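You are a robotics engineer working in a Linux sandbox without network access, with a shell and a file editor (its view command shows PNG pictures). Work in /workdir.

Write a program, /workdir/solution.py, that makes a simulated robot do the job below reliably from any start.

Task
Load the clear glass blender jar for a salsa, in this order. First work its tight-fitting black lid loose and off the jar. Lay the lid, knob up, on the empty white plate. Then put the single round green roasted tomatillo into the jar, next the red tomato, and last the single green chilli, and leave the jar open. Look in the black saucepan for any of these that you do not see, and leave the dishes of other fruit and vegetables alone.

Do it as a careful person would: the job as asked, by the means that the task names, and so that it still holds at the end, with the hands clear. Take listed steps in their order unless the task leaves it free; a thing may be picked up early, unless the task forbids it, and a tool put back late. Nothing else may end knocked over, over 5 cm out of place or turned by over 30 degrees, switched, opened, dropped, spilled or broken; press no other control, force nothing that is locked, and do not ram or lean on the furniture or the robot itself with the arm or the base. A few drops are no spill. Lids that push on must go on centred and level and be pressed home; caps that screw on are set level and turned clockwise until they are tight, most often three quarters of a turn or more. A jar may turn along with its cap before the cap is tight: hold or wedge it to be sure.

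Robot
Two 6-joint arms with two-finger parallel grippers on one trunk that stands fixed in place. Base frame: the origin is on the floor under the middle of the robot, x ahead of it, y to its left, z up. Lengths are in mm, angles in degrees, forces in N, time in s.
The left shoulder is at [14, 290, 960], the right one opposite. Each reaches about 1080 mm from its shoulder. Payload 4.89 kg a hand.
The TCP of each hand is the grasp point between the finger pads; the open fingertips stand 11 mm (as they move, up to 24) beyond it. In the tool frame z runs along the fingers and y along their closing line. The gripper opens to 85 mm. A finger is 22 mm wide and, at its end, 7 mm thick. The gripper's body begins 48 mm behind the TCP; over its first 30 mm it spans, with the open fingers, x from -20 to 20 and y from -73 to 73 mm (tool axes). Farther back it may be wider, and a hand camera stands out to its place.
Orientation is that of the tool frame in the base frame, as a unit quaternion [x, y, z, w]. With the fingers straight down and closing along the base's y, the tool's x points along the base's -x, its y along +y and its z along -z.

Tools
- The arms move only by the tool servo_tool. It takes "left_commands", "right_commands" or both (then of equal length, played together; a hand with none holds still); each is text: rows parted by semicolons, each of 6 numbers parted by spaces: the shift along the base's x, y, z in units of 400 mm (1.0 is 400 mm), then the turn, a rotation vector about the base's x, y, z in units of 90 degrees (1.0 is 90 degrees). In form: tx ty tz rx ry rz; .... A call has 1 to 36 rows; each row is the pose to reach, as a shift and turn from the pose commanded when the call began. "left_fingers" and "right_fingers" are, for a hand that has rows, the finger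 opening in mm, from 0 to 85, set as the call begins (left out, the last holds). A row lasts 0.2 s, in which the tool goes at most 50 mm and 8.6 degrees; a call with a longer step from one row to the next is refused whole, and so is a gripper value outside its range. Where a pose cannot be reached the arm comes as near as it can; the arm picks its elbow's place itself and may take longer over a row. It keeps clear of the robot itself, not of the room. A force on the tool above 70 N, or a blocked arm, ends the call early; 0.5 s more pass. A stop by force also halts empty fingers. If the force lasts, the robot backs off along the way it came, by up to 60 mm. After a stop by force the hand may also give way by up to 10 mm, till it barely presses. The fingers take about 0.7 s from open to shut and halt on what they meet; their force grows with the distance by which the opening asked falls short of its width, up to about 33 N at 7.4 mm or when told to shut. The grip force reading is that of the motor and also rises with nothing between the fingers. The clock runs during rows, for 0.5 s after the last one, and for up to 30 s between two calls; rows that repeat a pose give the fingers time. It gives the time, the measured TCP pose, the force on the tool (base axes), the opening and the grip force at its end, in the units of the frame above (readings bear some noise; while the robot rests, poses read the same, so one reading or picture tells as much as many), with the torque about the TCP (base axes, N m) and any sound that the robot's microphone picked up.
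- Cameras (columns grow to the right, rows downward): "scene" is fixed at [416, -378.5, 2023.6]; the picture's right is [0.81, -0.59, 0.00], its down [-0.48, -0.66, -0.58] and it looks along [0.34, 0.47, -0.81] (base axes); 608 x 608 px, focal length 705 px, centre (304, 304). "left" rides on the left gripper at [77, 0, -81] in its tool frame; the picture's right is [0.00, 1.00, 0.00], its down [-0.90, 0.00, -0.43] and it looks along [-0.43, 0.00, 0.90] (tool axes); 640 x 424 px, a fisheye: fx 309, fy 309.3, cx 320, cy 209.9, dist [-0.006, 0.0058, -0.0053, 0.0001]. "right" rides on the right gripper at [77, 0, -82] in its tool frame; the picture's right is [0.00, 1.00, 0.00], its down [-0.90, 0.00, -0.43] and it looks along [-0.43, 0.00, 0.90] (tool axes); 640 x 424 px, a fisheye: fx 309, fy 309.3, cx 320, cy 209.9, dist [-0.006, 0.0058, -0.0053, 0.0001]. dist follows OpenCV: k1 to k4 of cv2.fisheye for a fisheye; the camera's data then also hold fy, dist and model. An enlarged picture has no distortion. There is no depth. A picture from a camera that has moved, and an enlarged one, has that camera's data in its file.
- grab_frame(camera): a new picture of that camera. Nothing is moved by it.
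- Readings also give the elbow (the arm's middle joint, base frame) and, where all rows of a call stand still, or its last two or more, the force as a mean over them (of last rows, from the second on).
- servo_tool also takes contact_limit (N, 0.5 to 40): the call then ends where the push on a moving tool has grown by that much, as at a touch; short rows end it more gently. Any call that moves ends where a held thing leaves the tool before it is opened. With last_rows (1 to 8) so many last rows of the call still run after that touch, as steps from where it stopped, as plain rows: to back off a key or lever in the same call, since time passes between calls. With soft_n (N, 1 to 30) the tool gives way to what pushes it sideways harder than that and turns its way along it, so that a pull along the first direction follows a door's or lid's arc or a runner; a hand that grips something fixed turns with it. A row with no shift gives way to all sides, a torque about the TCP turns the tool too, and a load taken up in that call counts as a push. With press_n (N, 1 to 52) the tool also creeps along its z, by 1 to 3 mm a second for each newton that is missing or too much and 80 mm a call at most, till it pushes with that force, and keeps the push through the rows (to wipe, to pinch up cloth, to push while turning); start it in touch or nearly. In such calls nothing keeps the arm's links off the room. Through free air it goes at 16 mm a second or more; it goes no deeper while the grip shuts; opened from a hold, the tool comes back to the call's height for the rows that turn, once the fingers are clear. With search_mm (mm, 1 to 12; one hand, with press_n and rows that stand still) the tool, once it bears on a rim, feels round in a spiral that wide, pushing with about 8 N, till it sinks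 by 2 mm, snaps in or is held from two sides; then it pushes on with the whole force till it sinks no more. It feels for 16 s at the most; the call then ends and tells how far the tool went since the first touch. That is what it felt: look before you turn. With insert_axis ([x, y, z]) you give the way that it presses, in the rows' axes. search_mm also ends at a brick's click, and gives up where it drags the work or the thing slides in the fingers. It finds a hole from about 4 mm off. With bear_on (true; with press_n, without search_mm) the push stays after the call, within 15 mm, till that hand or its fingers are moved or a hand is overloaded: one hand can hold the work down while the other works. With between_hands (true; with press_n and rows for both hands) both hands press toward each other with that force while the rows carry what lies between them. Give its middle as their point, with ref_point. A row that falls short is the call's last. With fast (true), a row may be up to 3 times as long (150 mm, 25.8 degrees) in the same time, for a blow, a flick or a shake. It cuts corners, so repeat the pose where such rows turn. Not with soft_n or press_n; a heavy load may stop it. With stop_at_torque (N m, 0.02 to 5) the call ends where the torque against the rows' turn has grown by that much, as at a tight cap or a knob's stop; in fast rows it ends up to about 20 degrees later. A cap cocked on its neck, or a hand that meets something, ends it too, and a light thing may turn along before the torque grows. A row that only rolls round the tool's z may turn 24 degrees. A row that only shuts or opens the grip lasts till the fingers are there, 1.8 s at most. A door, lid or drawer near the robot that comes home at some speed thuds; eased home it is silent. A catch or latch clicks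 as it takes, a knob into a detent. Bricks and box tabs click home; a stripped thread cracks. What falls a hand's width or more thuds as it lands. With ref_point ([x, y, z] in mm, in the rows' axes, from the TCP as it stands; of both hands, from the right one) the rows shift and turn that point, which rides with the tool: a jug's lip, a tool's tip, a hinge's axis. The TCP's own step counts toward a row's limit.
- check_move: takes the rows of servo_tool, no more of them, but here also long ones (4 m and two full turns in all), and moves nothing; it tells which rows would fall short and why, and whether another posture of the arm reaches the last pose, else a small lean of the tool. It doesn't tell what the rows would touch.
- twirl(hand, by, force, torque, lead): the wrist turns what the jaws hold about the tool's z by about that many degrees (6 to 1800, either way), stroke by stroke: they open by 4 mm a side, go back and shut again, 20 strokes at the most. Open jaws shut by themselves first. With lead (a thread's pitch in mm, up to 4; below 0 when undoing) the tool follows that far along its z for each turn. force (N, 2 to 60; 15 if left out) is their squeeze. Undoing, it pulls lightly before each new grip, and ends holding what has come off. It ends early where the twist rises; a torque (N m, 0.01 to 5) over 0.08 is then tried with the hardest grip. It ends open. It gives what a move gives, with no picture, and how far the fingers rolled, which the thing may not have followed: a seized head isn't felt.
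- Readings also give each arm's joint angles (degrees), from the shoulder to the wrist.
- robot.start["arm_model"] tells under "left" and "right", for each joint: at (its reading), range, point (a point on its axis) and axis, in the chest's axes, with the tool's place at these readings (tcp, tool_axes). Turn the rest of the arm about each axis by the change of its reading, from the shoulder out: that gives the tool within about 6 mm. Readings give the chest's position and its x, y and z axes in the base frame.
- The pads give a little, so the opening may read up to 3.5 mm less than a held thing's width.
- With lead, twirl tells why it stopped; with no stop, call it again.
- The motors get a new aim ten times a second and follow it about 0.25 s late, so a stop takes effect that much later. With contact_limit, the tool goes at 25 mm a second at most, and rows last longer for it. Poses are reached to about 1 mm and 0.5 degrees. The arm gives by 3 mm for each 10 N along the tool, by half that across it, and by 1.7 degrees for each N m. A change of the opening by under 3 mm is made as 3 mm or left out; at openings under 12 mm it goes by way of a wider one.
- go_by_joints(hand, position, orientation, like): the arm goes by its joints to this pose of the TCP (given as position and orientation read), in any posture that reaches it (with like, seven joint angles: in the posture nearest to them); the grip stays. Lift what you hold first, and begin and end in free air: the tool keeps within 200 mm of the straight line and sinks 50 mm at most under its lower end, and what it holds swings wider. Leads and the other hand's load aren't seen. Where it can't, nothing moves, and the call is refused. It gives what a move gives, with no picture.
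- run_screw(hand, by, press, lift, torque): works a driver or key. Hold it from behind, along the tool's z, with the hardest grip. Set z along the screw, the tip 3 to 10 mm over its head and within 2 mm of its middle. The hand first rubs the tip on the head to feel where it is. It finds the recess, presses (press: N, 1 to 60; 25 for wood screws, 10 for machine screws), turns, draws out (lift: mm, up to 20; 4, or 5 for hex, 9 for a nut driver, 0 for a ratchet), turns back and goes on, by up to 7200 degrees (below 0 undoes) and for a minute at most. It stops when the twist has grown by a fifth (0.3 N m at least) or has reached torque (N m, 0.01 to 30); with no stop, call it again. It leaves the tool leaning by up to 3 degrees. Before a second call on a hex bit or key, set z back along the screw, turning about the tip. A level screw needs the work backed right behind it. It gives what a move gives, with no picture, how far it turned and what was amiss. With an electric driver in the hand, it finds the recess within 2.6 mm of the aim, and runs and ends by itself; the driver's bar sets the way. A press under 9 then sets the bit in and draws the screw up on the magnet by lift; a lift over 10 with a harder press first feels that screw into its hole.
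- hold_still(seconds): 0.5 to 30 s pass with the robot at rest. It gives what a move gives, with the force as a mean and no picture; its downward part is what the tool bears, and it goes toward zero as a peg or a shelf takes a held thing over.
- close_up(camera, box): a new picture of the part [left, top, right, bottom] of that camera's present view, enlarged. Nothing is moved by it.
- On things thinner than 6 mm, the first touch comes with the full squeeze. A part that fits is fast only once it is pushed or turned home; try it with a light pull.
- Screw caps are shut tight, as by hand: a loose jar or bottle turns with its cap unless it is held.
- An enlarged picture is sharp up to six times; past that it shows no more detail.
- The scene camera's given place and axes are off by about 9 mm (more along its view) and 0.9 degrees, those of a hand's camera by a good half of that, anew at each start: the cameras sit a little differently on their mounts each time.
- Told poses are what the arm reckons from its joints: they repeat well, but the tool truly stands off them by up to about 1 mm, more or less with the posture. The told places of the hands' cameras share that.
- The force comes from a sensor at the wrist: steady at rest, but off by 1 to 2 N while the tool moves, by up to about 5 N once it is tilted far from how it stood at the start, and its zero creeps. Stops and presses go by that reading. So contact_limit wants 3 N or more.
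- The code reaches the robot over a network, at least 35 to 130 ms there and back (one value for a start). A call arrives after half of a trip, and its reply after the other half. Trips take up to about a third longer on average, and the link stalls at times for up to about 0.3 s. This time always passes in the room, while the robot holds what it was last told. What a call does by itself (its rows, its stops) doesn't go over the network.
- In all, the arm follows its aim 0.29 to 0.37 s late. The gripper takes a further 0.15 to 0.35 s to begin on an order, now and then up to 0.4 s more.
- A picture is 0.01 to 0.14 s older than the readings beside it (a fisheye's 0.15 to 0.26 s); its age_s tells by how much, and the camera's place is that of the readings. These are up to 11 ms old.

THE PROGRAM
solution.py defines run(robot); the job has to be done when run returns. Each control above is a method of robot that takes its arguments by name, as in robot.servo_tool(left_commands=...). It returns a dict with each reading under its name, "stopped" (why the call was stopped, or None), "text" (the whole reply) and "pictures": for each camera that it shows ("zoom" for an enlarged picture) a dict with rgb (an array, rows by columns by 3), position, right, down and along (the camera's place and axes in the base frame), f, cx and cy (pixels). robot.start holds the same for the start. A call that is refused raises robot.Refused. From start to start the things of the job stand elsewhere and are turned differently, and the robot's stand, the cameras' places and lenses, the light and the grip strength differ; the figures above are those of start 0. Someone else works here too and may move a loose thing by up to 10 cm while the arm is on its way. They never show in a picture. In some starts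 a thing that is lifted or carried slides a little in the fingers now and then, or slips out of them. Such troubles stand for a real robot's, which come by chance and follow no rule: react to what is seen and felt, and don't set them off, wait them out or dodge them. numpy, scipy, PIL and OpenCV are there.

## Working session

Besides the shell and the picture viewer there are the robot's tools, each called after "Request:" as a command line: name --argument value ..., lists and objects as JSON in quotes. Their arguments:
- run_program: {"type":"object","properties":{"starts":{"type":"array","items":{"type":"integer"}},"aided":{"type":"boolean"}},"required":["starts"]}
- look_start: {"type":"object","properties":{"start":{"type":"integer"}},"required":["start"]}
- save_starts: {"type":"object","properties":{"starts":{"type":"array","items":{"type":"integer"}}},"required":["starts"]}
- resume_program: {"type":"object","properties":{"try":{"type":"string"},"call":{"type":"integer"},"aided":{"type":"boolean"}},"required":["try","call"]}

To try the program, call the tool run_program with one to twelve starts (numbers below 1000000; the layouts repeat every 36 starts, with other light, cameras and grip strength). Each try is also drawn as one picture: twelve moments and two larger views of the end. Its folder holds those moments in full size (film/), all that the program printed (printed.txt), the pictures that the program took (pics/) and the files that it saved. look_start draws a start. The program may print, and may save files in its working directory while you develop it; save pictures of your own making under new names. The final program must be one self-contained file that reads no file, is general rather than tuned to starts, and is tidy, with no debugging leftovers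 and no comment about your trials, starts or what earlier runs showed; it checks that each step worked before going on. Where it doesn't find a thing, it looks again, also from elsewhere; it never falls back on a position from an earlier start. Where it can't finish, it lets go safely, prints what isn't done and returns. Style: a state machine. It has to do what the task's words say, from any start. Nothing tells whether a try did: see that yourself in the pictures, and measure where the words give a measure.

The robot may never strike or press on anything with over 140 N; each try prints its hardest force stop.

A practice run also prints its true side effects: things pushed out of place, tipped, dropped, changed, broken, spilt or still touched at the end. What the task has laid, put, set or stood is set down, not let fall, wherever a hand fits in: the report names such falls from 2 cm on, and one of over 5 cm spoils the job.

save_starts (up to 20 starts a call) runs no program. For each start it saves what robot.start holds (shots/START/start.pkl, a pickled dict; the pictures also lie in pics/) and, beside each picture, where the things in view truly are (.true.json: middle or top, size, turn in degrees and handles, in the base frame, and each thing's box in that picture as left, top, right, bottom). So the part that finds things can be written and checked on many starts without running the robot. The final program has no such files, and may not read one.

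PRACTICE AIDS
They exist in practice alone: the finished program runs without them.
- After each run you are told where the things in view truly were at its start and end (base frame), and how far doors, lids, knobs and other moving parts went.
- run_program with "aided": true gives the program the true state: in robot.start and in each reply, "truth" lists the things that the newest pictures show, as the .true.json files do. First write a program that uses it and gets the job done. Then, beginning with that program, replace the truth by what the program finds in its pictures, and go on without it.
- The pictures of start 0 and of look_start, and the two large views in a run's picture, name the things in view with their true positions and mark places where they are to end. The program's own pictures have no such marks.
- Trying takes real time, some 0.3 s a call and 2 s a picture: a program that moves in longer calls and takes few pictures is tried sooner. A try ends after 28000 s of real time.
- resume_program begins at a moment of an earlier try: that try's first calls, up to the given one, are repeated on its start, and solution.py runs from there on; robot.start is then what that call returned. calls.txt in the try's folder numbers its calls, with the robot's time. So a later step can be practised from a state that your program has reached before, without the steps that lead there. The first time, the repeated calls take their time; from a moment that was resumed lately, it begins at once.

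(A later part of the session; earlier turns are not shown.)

Request:
run_program --starts '[412,413,414,415,416,417,418,419,420,421,422,423]'

```text
start 412: the program ran to its end; ended at 274 s after 209 calls; force stops 0; side effects: none; picture: runs/073_start412/film.png
truly, at the start (base frame, mm): blender jar middle [925.0, 25.0, 1017.0], turned 24.0 degrees; blender lid middle [903.0, 15.0, 1150.0], turned 24.0 degrees; enamel plate middle [873.0, 516.0, 911.0], turned -155.0 degrees; roasted tomatillo middle [889.0, -335.0, 964.0], turned -93.0 degrees; plum tomato middle [851.0, -255.0, 972.0], turned -95.0 degrees; jalapeno chilli middle [949.0, 227.0, 911.0], turned -174.0 degrees
truly, at the end (base frame, mm): blender jar middle [883.0, 75.0, 1017.0], turned 29.0 degrees; blender lid middle [874.0, 517.0, 927.0], turned -103.0 degrees; enamel plate middle [873.0, 516.0, 911.0], turned -155.0 degrees; roasted tomatillo middle [837.0, 54.0, 936.0], turned -19.0 degrees; plum tomato middle [882.0, 55.0, 953.0], turned -134.0 degrees; jalapeno chilli middle [855.0, 84.0, 932.0], turned -170.0 degrees
truly, parts that move: blender rotor turns from 0 (shut) to 360 (open) degrees: -0 at the start, -0.9 to -0 on the way, -0.6 at the end; pot drawer slides from 0 (shut) to 350 (open) mm: 0 at the start, 0 to 0 on the way, 0 at the end; oven knob turns from 0 (shut) to 240 (open) degrees: 0 at the start, 0 to 0 on the way, 0 at the end; oven light button slides from 0 (shut) to 4 (open) mm: -0 at the start, -0 to -0 on the way, -0 at the end; pan drawer slides from 0 (shut) to 350 (open) mm: 0 at the start, 0 to 0 on the way, 0 at the end; front left burner knob turns from 0 (shut) to 160 (open) degrees: 0 at the start, 0 to 0 on the way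, 0 at the end; back left burner knob turns from 0 (shut) to 160 (open) degrees: 0 at the start, 0 to 0 on the way, 0 at the end; centre burner knob turns from 0 (shut) to 160 (open) degrees: 0 at the start, 0 to 0 on the way, 0 at the end
The jar is loaded and open.

start 413: the program ran to its end; ended at 227 s after 172 calls; force stops 0; side effects: blender jar was pushed out of place; picture: runs/073_start413/film.png
truly, at the start (base frame, mm): blender jar middle [771.0, 191.0, 1017.0], turned 50.0 degrees; blender lid middle [755.0, 173.0, 1150.0], turned 50.0 degrees; enamel plate middle [764.0, 623.0, 911.0], turned -152.0 degrees; roasted tomatillo middle [889.0, -285.0, 964.0], turned -93.0 degrees; plum tomato middle [851.0, -205.0, 972.0], turned -95.0 degrees; jalapeno chilli middle [1061.0, 190.0, 911.0], turned 3.0 degrees
truly, at the end (base frame, mm): blender jar middle [729.0, 179.0, 1017.0], turned 162.0 degrees; blender lid middle [763.0, 622.0, 927.0], turned -147.0 degrees; enamel plate middle [764.0, 623.0, 911.0], turned -152.0 degrees; roasted tomatillo middle [889.0, -285.0, 964.0], turned -93.0 degrees; plum tomato middle [851.0, -205.0, 972.0], turned -95.0 degrees; jalapeno chilli middle [834.0, 401.0, 911.0], turned 49.0 degrees
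truly, parts that move: blender rotor turns from 0 (shut) to 360 (open) degrees: -0 at the start, -0 to -0 on the way, -0 at the end; pot drawer slides from 0 (shut) to 350 (open) mm: 0 at the start, 0 to 0 on the way, 0 at the end; pan drawer slides from 0 (shut) to 350 (open) mm: 0 at the start, 0 to 0 on the way, 0 at the end; oven knob turns from 0 (shut) to 240 (open) degrees: 0 at the start, 0 to 0 on the way, 0 at the end
Could not lay the lid on the plate: the left arm cannot make the move.
Could not look round: the left arm cannot make the move.
Could not look round: the left arm cannot make the move.
Could not look round: the left arm cannot make the move.
Could not look round: the left arm cannot make the move.
Could not look round: the left arm cannot make the move.
Could not look round: the left arm cannot make the move.
Could not look round: the left arm cannot make the move.
Could not look round: the left arm cannot make the move.
Could not look round: the left arm cannot make the move.
Could not look round: the left arm cannot make the move.
Could not look round: the left arm cannot make the move.
Could not look round: the left arm cannot make the move.
Not done: the tomatillo is not in the jar; the tomato is not in the jar; the chilli is not in the jar; the jar does not stand as it stood.

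start 414: the program ran to its end; ended at 241 s after 164 calls; force stops 0; side effects: none; picture: runs/073_start414/film.png
truly, at the start (base frame, mm): blender jar middle [779.0, 37.0, 1017.0], turned -178.0 degrees; blender lid middle [803.0, 38.0, 1150.0], turned -178.0 degrees; enamel plate middle [699.0, 382.0, 911.0], turned -121.0 degrees; roasted tomatillo middle [839.0, -334.0, 964.0], turned -93.0 degrees; plum tomato middle [801.0, -255.0, 972.0], turned -95.0 degrees; jalapeno chilli middle [988.0, 170.0, 911.0], turned 178.0 degrees
truly, at the end (base frame, mm): blender jar middle [780.0, 37.0, 1017.0], turned -178.0 degrees; blender lid middle [698.0, 381.0, 927.0], turned 162.0 degrees; enamel plate middle [699.0, 382.0, 911.0], turned -121.0 degrees; roasted tomatillo middle [784.0, 21.0, 935.0], turned -163.0 degrees; plum tomato middle [824.0, 32.0, 949.0], turned -108.0 degrees; jalapeno chilli middle [789.0, 54.0, 935.0], turned -146.0 degrees; saucepan middle [853.0, -358.0, 1005.0], turned -52.0 degrees
truly, parts that move: blender rotor turns from 0 (shut) to 360 (open) degrees: -0 at the start, -0.9 to -0 on the way, -0.9 at the end; oven knob turns from 0 (shut) to 240 (open) degrees: 0 at the start, 0 to 0 on the way, 0 at the end; pot drawer slides from 0 (shut) to 350 (open) mm: 0 at the start, 0 to 0 on the way, 0 at the end; oven light button slides from 0 (shut) to 4 (open) mm: -0 at the start, -0 to -0 on the way, -0 at the end; pan drawer slides from 0 (shut) to 350 (open) mm: 0 at the start, 0 to 0 on the way, 0 at the end; front left burner knob turns from 0 (shut) to 160 (open) degrees: 0 at the start, 0 to 0 on the way, 0 at the end; back left burner knob turns from 0 (shut) to 160 (open) degrees: 0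 at the start, 0 to 0 on the way, 0 at the end; centre burner knob turns from 0 (shut) to 160 (open) degrees: 0 at the start, 0 to 0 on the way, 0 at the end
The jar is loaded and open.

start 415: the program ran to its end; ended at 254 s after 181 calls; force stops 0; side effects: none; picture: runs/073_start415/film.png
truly, at the start (base frame, mm): blender jar middle [732.0, 26.0, 1017.0], turned 72.0 degrees; blender lid middle [725.0, 3.0, 1150.0], turned 72.0 degrees; enamel plate middle [776.0, 580.0, 911.0], turned -173.0 degrees; roasted tomatillo middle [839.0, -335.0, 964.0], turned -93.0 degrees; plum tomato middle [801.0, -255.0, 972.0], turned -95.0 degrees; jalapeno chilli middle [894.0, 94.0, 911.0], turned 166.0 degrees
truly, at the end (base frame, mm): blender jar middle [718.0, 30.0, 1017.0], turned 82.0 degrees; blender lid middle [778.0, 583.0, 927.0], turned 160.0 degrees; enamel plate middle [776.0, 580.0, 911.0], turned -173.0 degrees; roasted tomatillo middle [688.0, 1.0, 937.0], turned -121.0 degrees; plum tomato middle [732.0, 21.0, 950.0], turned -31.0 degrees; jalapeno chilli middle [738.0, -16.0, 953.0], turned 18.0 degrees; saucepan middle [853.0, -358.0, 1005.0], turned -52.0 degrees
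truly, parts that move: blender rotor turns from 0 (shut) to 360 (open) degrees: -0 at the start, -0 to 6.1 on the way, 5.6 at the end; oven knob turns from 0 (shut) to 240 (open) degrees: 0 at the start, 0 to 0 on the way, 0 at the end; pot drawer slides from 0 (shut) to 350 (open) mm: 0 at the start, 0 to 0 on the way, 0 at the end; oven light button slides from 0 (shut) to 4 (open) mm: -0 at the start, -0 to -0 on the way, -0 at the end; pan drawer slides from 0 (shut) to 350 (open) mm: 0 at the start, 0 to 0 on the way, 0 at the end; front left burner knob turns from 0 (shut) to 160 (open) degrees: 0 at the start, 0 to 0 on the way, 0 at the end; back left burner knob turns from 0 (shut) to 160 (open) degrees: 0 at the start, 0 to 0 on the way, 0 at the end; centre burner knob turns from 0 (shut) to 160 (open) degrees: 0 at the start, 0 to 0 on the way, 0 at the end
The jar is loaded and open.

start 416: the program ran to its end; ended at 258 s after 193 calls; force stops 0; side effects: none; picture: runs/073_start416/film.png
truly, at the start (base frame, mm): blender jar middle [849.0, 50.0, 1017.0], turned -30.0 degrees; blender lid middle [828.0, 62.0, 1150.0], turned -30.0 degrees; enamel plate middle [784.0, 423.0, 911.0], turned 146.0 degrees; roasted tomatillo middle [889.0, -335.0, 964.0], turned -93.0 degrees; plum tomato middle [851.0, -255.0, 972.0], turned -95.0 degrees; jalapeno chilli middle [1013.0, 236.0, 911.0], turned -44.0 degrees
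truly, at the end (base frame, mm): blender jar middle [849.0, 47.0, 1017.0], turned -32.0 degrees; blender lid middle [784.0, 423.0, 927.0], turned -95.0 degrees; enamel plate middle [784.0, 423.0, 911.0], turned 146.0 degrees; roasted tomatillo middle [816.0, 35.0, 939.0], turned -30.0 degrees; plum tomato middle [835.0, 85.0, 960.0], turned 102.0 degrees; jalapeno chilli middle [849.0, 36.0, 943.0], turned 41.0 degrees
truly, parts that move: blender rotor turns from 0 (shut) to 360 (open) degrees: -0 at the start, -3.3 to -0 on the way, -3.3 at the end; pot drawer slides from 0 (shut) to 350 (open) mm: 0 at the start, 0 to 0 on the way, 0 at the end; oven knob turns from 0 (shut) to 240 (open) degrees: 0 at the start, 0 to 0 on the way, 0 at the end; oven light button slides from 0 (shut) to 4 (open) mm: -0 at the start, -0 to -0 on the way, -0 at the end; front left burner knob turns from 0 (shut) to 160 (open) degrees: 0 at the start, 0 to 0 on the way, 0 at the end; pan drawer slides from 0 (shut) to 350 (open) mm: 0 at the start, 0 to 0 on the way, 0 at the end; back left burner knob turns from 0 (shut) to 160 (open) degrees: 0 at the start, 0 to 0 on the way, 0 at the end; centre burner knob turns from 0 (shut) to 160 (open) degrees: 0 at the start, 0 to 0 on the way, 0 at the end
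The jar is loaded and open.

start 417: the program ran to its end; ended at 253 s after 189 calls; force stops 0; side effects: none; picture: runs/073_start417/film.png
truly, at the start (base frame, mm): blender jar middle [797.0, 116.0, 1017.0], turned -20.0 degrees; blender lid middle [774.0, 124.0, 1150.0], turned -20.0 degrees; enamel plate middle [823.0, 396.0, 911.0], turned 7.0 degrees; roasted tomatillo middle [939.0, -284.0, 964.0], turned -93.0 degrees; plum tomato middle [901.0, -205.0, 972.0], turned -95.0 degrees; jalapeno chilli middle [1035.0, 528.0, 911.0], turned -93.0 degrees
truly, at the end (base frame, mm): blender jar middle [795.0, 124.0, 1017.0], turned -14.0 degrees; blender lid middle [823.0, 398.0, 927.0], turned -90.0 degrees; enamel plate middle [823.0, 396.0, 911.0], turned 7.0 degrees; roasted tomatillo middle [752.0, 124.0, 938.0], turned 14.0 degrees; plum tomato middle [793.0, 122.0, 949.0], turned -109.0 degrees; jalapeno chilli middle [760.0, 153.0, 952.0], turned -158.0 degrees
truly, parts that move: blender rotor turns from 0 (shut) to 360 (open) degrees: -0 at the start, -0 to 8.6 on the way, 8.6 at the end; oven knob turns from 0 (shut) to 240 (open) degrees: 0 at the start, 0 to 0 on the way, 0 at the end; oven light button slides from 0 (shut) to 4 (open) mm: -0 at the start, -0 to -0 on the way, -0 at the end; front left burner knob turns from 0 (shut) to 160 (open) degrees: 0 at the start, 0 to 0 on the way, 0 at the end; pot drawer slides from 0 (shut) to 350 (open) mm: 0 at the start, 0 to 0 on the way, 0 at the end; pan drawer slides from 0 (shut) to 350 (open) mm: 0 at the start, 0 to 0 on the way, 0 at the end; back left burner knob turns from 0 (shut) to 160 (open) degrees: 0 at the start, 0 to 0 on the way, 0 at the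 end; centre burner knob turns from 0 (shut) to 160 (open) degrees: 0 at the start, 0 to 0 on the way, 0 at the end
The jar is loaded and open.

start 418: the program ran to its end; ended at 298 s after 220 calls; force stops 0; side effects: none; picture: runs/073_start418/film.png
truly, at the start (base frame, mm): blender jar middle [735.0, 207.0, 1017.0], turned -172.0 degrees; blender lid middle [759.0, 211.0, 1150.0], turned -172.0 degrees; enamel plate middle [769.0, 502.0, 911.0], turned -175.0 degrees; roasted tomatillo middle [889.0, -285.0, 964.0], turned -93.0 degrees; plum tomato middle [851.0, -205.0, 972.0], turned -95.0 degrees; jalapeno chilli middle [1002.0, 163.0, 911.0], turned 173.0 degrees
truly, at the end (base frame, mm): blender jar middle [738.0, 206.0, 1017.0], turned -172.0 degrees; blender lid middle [772.0, 502.0, 927.0], turned -172.0 degrees; enamel plate middle [769.0, 502.0, 911.0], turned -175.0 degrees; roasted tomatillo middle [739.0, 205.0, 935.0], turned -99.0 degrees; plum tomato middle [776.0, 192.0, 948.0], turned -126.0 degrees; jalapeno chilli middle [757.0, 231.0, 948.0], turned -169.0 degrees; saucepan middle [903.0, -308.0, 1005.0], turned -52.0 degrees
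truly, parts that move: blender rotor turns from 0 (shut) to 360 (open) degrees: -0 at the start, -6.5 to -0 on the way, -6.5 at the end; pot drawer slides from 0 (shut) to 350 (open) mm: 0 at the start, 0 to 0 on the way, 0 at the end; pan drawer slides from 0 (shut) to 350 (open) mm: 0 at the start, 0 to 0 on the way, 0 at the end; oven knob turns from 0 (shut) to 240 (open) degrees: 0 at the start, 0 to 0 on the way, 0 at the end; oven light button slides from 0 (shut) to 4 (open) mm: -0 at the start, -0 to -0 on the way, -0 at the end; front left burner knob turns from 0 (shut) to 160 (open) degrees: 0 at the start, 0 to 0 on the way, 0 at the end
The jar is loaded and open.

start 419: the program ran to its end; ended at 253 s after 197 calls; force stops 0; side effects: none; picture: runs/073_start419/film.png
truly, at the start (base frame, mm): blender jar middle [850.0, 35.0, 1017.0], turned -10.0 degrees; blender lid middle [826.0, 39.0, 1150.0], turned -10.0 degrees; enamel plate middle [797.0, 486.0, 911.0], turned 38.0 degrees; roasted tomatillo middle [889.0, -335.0, 964.0], turned -93.0 degrees; plum tomato middle [851.0, -255.0, 972.0], turned -95.0 degrees; jalapeno chilli middle [770.0, 268.0, 911.0], turned -85.0 degrees
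truly, at the end (base frame, mm): blender jar middle [851.0, 33.0, 1017.0], turned -12.0 degrees; blender lid middle [798.0, 485.0, 927.0], turned -93.0 degrees; enamel plate middle [797.0, 486.0, 911.0], turned 38.0 degrees; roasted tomatillo middle [823.0, 14.0, 937.0], turned 17.0 degrees; plum tomato middle [831.0, 60.0, 949.0], turned 165.0 degrees; jalapeno chilli middle [842.0, 13.0, 953.0], turned -141.0 degrees
truly, parts that move: hood fan switch slides from 0 (shut) to 35 (open) mm: 0 at the start, 0 to 0 on the way, 0 at the end; blender rotor turns from 0 (shut) to 360 (open) degrees: -0 at the start, -2.3 to -0 on the way, -2.2 at the end; pot drawer slides from 0 (shut) to 350 (open) mm: 0 at the start, 0 to 0 on the way, 0 at the end; oven knob turns from 0 (shut) to 240 (open) degrees: 0 at the start, 0 to 0 on the way, 0 at the end; oven light button slides from 0 (shut) to 4 (open) mm: -0 at the start, -0 to -0 on the way, -0 at the end; pan drawer slides from 0 (shut) to 350 (open) mm: 0 at the start, 0 to 0 on the way, 0 at the end; front left burner knob turns from 0 (shut) to 160 (open) degrees: 0 at the start, 0 to 0 on the way, 0 at the end; back left burner knob turns from 0 (shut) to 160 (open) degrees: 0 at the start, 0 to 0 on the way, 0 at the end
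The jar is loaded and open.

start 420: the program ran to its end; ended at 270 s after 189 calls; force stops 0; side effects: none; picture: runs/073_start420/film.png
truly, at the start (base frame, mm): blender jar middle [896.0, 54.0, 1017.0], turned 47.0 degrees; blender lid middle [880.0, 37.0, 1150.0], turned 47.0 degrees; enamel plate middle [782.0, 593.0, 911.0], turned -9.0 degrees; roasted tomatillo middle [889.0, -285.0, 964.0], turned -93.0 degrees; plum tomato middle [851.0, -205.0, 972.0], turned -95.0 degrees; jalapeno chilli middle [740.0, 261.0, 911.0], turned -163.0 degrees
truly, at the end (base frame, mm): blender jar middle [890.0, 51.0, 1017.0], turned 48.0 degrees; blender lid middle [783.0, 589.0, 927.0], turned 156.0 degrees; enamel plate middle [782.0, 592.0, 911.0], turned -9.0 degrees; roasted tomatillo middle [895.0, 37.0, 935.0], turned -131.0 degrees; plum tomato middle [860.0, 18.0, 951.0], turned 127.0 degrees; jalapeno chilli middle [868.0, 54.0, 958.0], turned -124.0 degrees; saucepan middle [903.0, -308.0, 1005.0], turned -52.0 degrees
truly, parts that move: blender rotor turns from 0 (shut) to 360 (open) degrees: -0 at the start, -2.4 to -0 on the way, -2.4 at the end; pot drawer slides from 0 (shut) to 350 (open) mm: 0 at the start, 0 to 0 on the way, 0 at the end; oven knob turns from 0 (shut) to 240 (open) degrees: 0 at the start, 0 to 0 on the way, 0 at the end; pan drawer slides from 0 (shut) to 350 (open) mm: 0 at the start, 0 to 0 on the way, 0 at the end; oven light button slides from 0 (shut) to 4 (open) mm: -0 at the start, -0 to -0 on the way, -0 at the end; front left burner knob turns from 0 (shut) to 160 (open) degrees: 0 at the start, 0 to 0 on the way, 0 at the end; back left burner knob turns from 0 (shut) to 160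 (open) degrees: 0 at the start, 0 to 0 on the way, 0 at the end; centre burner knob turns from 0 (shut) to 160 (open) degrees: 0 at the start, 0 to 0 on the way, 0 at the end
The jar is loaded and open.

start 421: the program ran to its end; ended at 250 s after 164 calls; force stops 0; side effects: none; picture: runs/073_start421/film.png
truly, at the start (base frame, mm): blender jar middle [721.0, 9.0, 1017.0], turned -70.0 degrees; blender lid middle [713.0, 32.0, 1150.0], turned -70.0 degrees; enamel plate middle [718.0, 511.0, 911.0], turned -179.0 degrees; roasted tomatillo middle [839.0, -334.0, 964.0], turned -93.0 degrees; plum tomato middle [801.0, -255.0, 972.0], turned -95.0 degrees; jalapeno chilli middle [880.0, 287.0, 911.0], turned 120.0 degrees
truly, at the end (base frame, mm): blender jar middle [721.0, 9.0, 1017.0], turned -70.0 degrees; blender lid middle [719.0, 511.0, 927.0], turned -70.0 degrees; enamel plate middle [718.0, 511.0, 911.0], turned -179.0 degrees; roasted tomatillo middle [688.0, 37.0, 935.0], turned -67.0 degrees; plum tomato middle [734.0, 28.0, 947.0], turned -98.0 degrees; jalapeno chilli middle [690.0, 5.0, 958.0], turned -179.0 degrees; saucepan middle [853.0, -358.0, 1005.0], turned -52.0 degrees
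truly, parts that move: blender rotor turns from 0 (shut) to 360 (open) degrees: -0 at the start, -0.9 to -0 on the way, -0.9 at the end; oven knob turns from 0 (shut) to 240 (open) degrees: 0 at the start, 0 to 0 on the way, 0 at the end; oven light button slides from 0 (shut) to 4 (open) mm: -0 at the start, -0 to -0 on the way, -0 at the end; front left burner knob turns from 0 (shut) to 160 (open) degrees: 0 at the start, 0 to 0 on the way, 0 at the end; pot drawer slides from 0 (shut) to 350 (open) mm: 0 at the start, 0 to 0 on the way, 0 at the end; pan drawer slides from 0 (shut) to 350 (open) mm: 0 at the start, 0 to 0 on the way, 0 at the end; back left burner knob turns from 0 (shut) to 160 (open) degrees: 0 at the start, 0 to 0 on the way, 0 at the end
The jar is loaded and open.

start 422: the program ran to its end; ended at 270 s after 193 calls; force stops 0; side effects: none; picture: runs/073_start422/film.png
truly, at the start (base frame, mm): blender jar middle [961.0, 145.0, 1017.0], turned 55.0 degrees; blender lid middle [947.0, 125.0, 1150.0], turned 55.0 degrees; enamel plate middle [865.0, 643.0, 911.0], turned 0.0 degrees; roasted tomatillo middle [939.0, -284.0, 964.0], turned -93.0 degrees; plum tomato middle [901.0, -205.0, 972.0], turned -95.0 degrees; jalapeno chilli middle [1034.0, 487.0, 911.0], turned -83.0 degrees
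truly, at the end (base frame, mm): blender jar middle [959.0, 141.0, 1017.0], turned 56.0 degrees; blender lid middle [863.0, 644.0, 927.0], turned 157.0 degrees; enamel plate middle [865.0, 643.0, 911.0], turned 0.0 degrees; roasted tomatillo middle [923.0, 110.0, 935.0], turned -118.0 degrees; plum tomato middle [969.0, 116.0, 955.0], turned -133.0 degrees; jalapeno chilli middle [915.0, 135.0, 952.0], turned -145.0 degrees
truly, parts that move: blender rotor turns from 0 (shut) to 360 (open) degrees: -0 at the start, -15.1 to -0 on the way, -15.1 at the end; pot drawer slides from 0 (shut) to 350 (open) mm: 0 at the start, 0 to 0 on the way, 0 at the end; oven knob turns from 0 (shut) to 240 (open) degrees: 0 at the start, 0 to 0 on the way, 0 at the end; pan drawer slides from 0 (shut) to 350 (open) mm: 0 at the start, 0 to 0 on the way, 0 at the end; oven light button slides from 0 (shut) to 4 (open) mm: -0 at the start, -0 to -0 on the way, -0 at the end; front left burner knob turns from 0 (shut) to 160 (open) degrees: 0 at the start, 0 to 0 on the way, 0 at the end; back left burner knob turns from 0 (shut) to 160 (open) degrees: 0 at the start, 0 to 0 on the way, 0 at the end; centre burner knob turns from 0 (shut) to 160 (open) degrees: 0 at the start, 0 to 0 on the way, 0 at the end
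The jar is loaded and open.

start 423: the program ran to its end; ended at 327 s after 244 calls; force stops 0; side effects: none; picture: runs/073_start423/film.png
truly, at the start (base frame, mm): blender jar middle [792.0, 121.0, 1017.0], turned 103.0 degrees; blender lid middle [797.0, 98.0, 1150.0], turned 103.0 degrees; enamel plate middle [768.0, 465.0, 911.0], turned 164.0 degrees; roasted tomatillo middle [889.0, -485.0, 964.0], turned -93.0 degrees; plum tomato middle [850.0, -405.0, 972.0], turned -95.0 degrees; jalapeno chilli middle [964.0, 8.0, 911.0], turned 140.0 degrees
truly, at the end (base frame, mm): blender jar middle [792.0, 123.0, 1017.0], turned 106.0 degrees; blender lid middle [770.0, 466.0, 927.0], turned 149.0 degrees; enamel plate middle [768.0, 465.0, 911.0], turned 164.0 degrees; roasted tomatillo middle [784.0, 90.0, 938.0], turned 10.0 degrees; plum tomato middle [822.0, 102.0, 957.0], turned -83.0 degrees; jalapeno chilli middle [770.0, 89.0, 963.0], turned 121.0 degrees
truly, parts that move: blender rotor turns from 0 (shut) to 360 (open) degrees: -0 at the start, -0 to 0.7 on the way, 0.7 at the end; pot drawer slides from 0 (shut) to 350 (open) mm: 0 at the start, 0 to 0 on the way, 0 at the end; pan drawer slides from 0 (shut) to 350 (open) mm: 0 at the start, 0 to 0 on the way, 0 at the end; oven light button slides from 0 (shut) to 4 (open) mm: -0 at the start, -0 to -0 on the way, -0 at the end; oven knob turns from 0 (shut) to 240 (open) degrees: 0 at the start, 0 to 0 on the way, 0 at the end; front left burner knob turns from 0 (shut) to 160 (open) degrees: 0 at the start, 0 to 0 on the way, 0 at the end; back left burner knob turns from 0 (shut) to 160 (open) degrees: 0 at the start, 0 to 0 on the way, 0 at the end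; centre burner knob turns from 0 (shut) to 160 (open) degrees: 0 at the start, 0 to 0 on the way, 0 at the end
The jar is loaded and open.
```

```bash
cd /workdir && ls && ls runs/073_start413 && cat runs/073_start413/printed.txt && tail -50 runs/073_start413/calls.txt
```

```text
__pycache__
build.sh
dev
ends_063.png
ends_068.png
ends_071.png
final_063.py
final_071.py
final_073.py
pics
runs
shots
solution.py
src
src_bak_026
src_bak_033
src_bak_036
src_bak_062
src_bak_070
src_bak_072
start0
view
calls.txt
film
film.png
pics
printed.txt
solution.py
Could not lay the lid on the plate: the left arm cannot make the move.
Could not look round: the left arm cannot make the move.
Could not look round: the left arm cannot make the move.
Could not look round: the left arm cannot make the move.
Could not look round: the left arm cannot make the move.
Could not look round: the left arm cannot make the move.
Could not look round: the left arm cannot make the move.
Could not look round: the left arm cannot make the move.
Could not look round: the left arm cannot make the move.
Could not look round: the left arm cannot make the move.
Could not look round: the left arm cannot make the move.
Could not look round: the left arm cannot make the move.
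Could not look round: the left arm cannot make the move.
Not done: the tomatillo is not in the jar; the tomato is not in the jar; the chilli is not in the jar; the jar does not stand as it stood.
123 179.6 s servo_tool
124 180.7 s hold_still
125 183.0 s servo_tool
126 183.1 s check_move
127 185.5 s servo_tool
128 186.7 s hold_still
129 188.3 s servo_tool
130 188.4 s check_move
131 189.8 s servo_tool
132 189.9 s check_move
133 191.7 s servo_tool
134 192.0 s check_move
135 192.1 s check_move
136 192.3 s check_move
137 192.4 s check_move
138 192.6 s check_move
139 192.7 s check_move
140 192.9 s check_move
141 193.0 s check_move
142 193.2 s check_move
143 193.3 s check_move
144 193.5 s check_move
145 193.6 s check_move
146 193.8 s check_move
147 195.0 s check_move
148 201.0 s servo_tool
149 201.3 s check_move
150 205.3 s servo_tool
151 205.5 s check_move
152 208.9 s servo_tool
153 209.0 s grab_frame
154 209.2 s grab_frame
155 209.4 s check_move
156 210.6 s servo_tool
157 210.7 s check_move
158 211.9 s servo_tool
159 212.1 s grab_frame
160 212.2 s grab_frame
161 212.4 s check_move
162 214.0 s servo_tool
163 214.2 s check_move
164 216.2 s servo_tool
165 217.6 s servo_tool
166 217.7 s check_move
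167 219.7 s servo_tool
168 219.8 s grab_frame
169 220.0 s check_move
170 223.2 s servo_tool
171 223.4 s check_move
172 226.8 s servo_tool
```

```bash
cd /workdir && cat src/f_drive.py && wc -l src/*.py
```

```text
# ---------------------------------------------------------------- moving the robot

class Trouble(Exception):
    """A step did not work."""


class Driver:
    """The robot's controls, in absolute poses, and its newest readings."""
    MAX_ROWS = 36

    def __init__(self, robot):
        self.robot = robot
        self.readings = dict(robot.start)
        self.asked = {hand: OPEN for hand in HANDS}

    def pose(self, hand):
        frame = Rotation.from_quat(self.readings[hand + "_orientation"]).as_matrix()
        return np.array(self.readings[hand + "_position"], float), frame

    def joints(self, hand):
        return np.array(self.readings[hand + "_joint angles"], float)[[0, 1, 3, 4, 5, 6]]

    def opening(self, hand):
        return self.readings[hand + "_opening"]

    def grip_force(self, hand):
        return self.readings[hand + "_grip_force"]

    def picture(self, hand):
        return self.robot.grab_frame(camera=hand)["pictures"][hand]

    def weigh(self, hand):
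        """The downward force on the hand at rest."""
        self.readings.update(self.robot.hold_still(seconds=0.5))
        return -self.readings.get(hand + "_mean force", self.readings[hand + "_wrist_force"])[2]

    def servo(self, hand, rows, fingers=None, **options):
        """One call of servo_tool, unless the arm could not follow it. Tells whether it was stopped."""
        commands = {hand + "_commands": ";".join(" ".join(f"{v:.5f}" for v in row) for row in rows)}
        try:
            if np.any(rows) and hand + " hand would fall short" in self.robot.check_move(**commands):
                raise Trouble(f"the {hand} arm cannot make the move")
            if fingers is not None:
                options[hand + "_fingers"] = self.asked[hand] = float(np.clip(fingers, 0.0, OPEN))
            self.readings.update(self.robot.servo_tool(**commands, **options))
        except self.robot.Refused as refusal:
            raise Trouble(f"a move was refused: {refusal}") from refusal
        return bool(self.readings["stopped"])

    def fingers(self, hand, opening):
        for _ in range(2):
            if not self.servo(hand, np.zeros((1, 6)), opening):
                break

    def follow(self, hand, positions, frames, step=42.0, turn=7.0, fingers=None, **options):
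        """Go along closely spaced poses, at most `step` and `turn` a row. Tells whether the end was reached."""
        joints = np.nan_to_num(joints_for(hand, positions, frames))
        rows = np.max([norm(np.diff(positions, axis=0)) / step, turn_between(frames[1:], frames[:-1]) / turn,
                       np.abs(wrap(np.diff(joints, axis=0))).max(-1).clip(0.0, 4.0) / 9.0], 0)
        progress = np.r_[0.0, np.cumsum(rows)]
        marks = np.r_[np.arange(progress[-1] - 0.45, 0.0, -1.0)[::-1], progress[-1], progress[-1]]
        picks = list(np.searchsorted(progress, marks).clip(0, len(progress) - 1))
        while picks:
            position, frame = self.pose(hand)
            turned = np.maximum.accumulate(turn_between(frames[picks], frame))
            count = int(np.clip((turned < 160.0).sum(), 1, self.MAX_ROWS - 2))
            part, picks = picks[:count], picks[count:]
            part += part[-1:] * (2 if picks else 0)
            turns = Rotation.from_matrix(frames[part] @ frame.T).as_rotvec(degrees=True)
            stopped = self.servo(hand, np.c_[(positions[part] - position) / 400.0, turns / 90.0], fingers, **options)
            fingers = None
            position, frame = self.pose(hand)
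            if stopped or norm(position - positions[part[-1]]) > 7.0 or turn_between(frame, frames[part[-1]]) > 3.0:
                return False
        return True

    def line(self, hand, position, frame=None, **options):
        start, start_frame = self.pose(hand)
        turn = Rotation.from_matrix((start_frame if frame is None else frame) @ start_frame.T).as_rotvec()
        share = np.linspace(0.0, 1.0, 200)[:, None]
        return self.follow(hand, start + share * (position - start),
                           Rotation.from_rotvec(share * turn).as_matrix() @ start_frame, **options)

    def arc(self, hand, axis, angle, **options):
        start, frame = self.pose(hand)
        turns = yawed(np.linspace(0.0, angle, 400))
        return self.follow(hand, axis + turns @ (start - axis), turns @ frame, **options)

    def travel(self, hand, way, **options):
        """Go through joint angles."""
        joints = np.vstack([np.linspace(a, b, 400) for a, b in zip(way, way[1:])])
        positions, frames, _ = arm_shape(hand, joints)
        return self.follow(hand, positions, frames, **options)


  144 src/a_head.py
   93 src/b_arm.py
  177 src/c_world.py
  294 src/d_plan.py
  430 src/e_see.py
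   95 src/f_drive.py
  758 src/g_job.py
 1991 total
```

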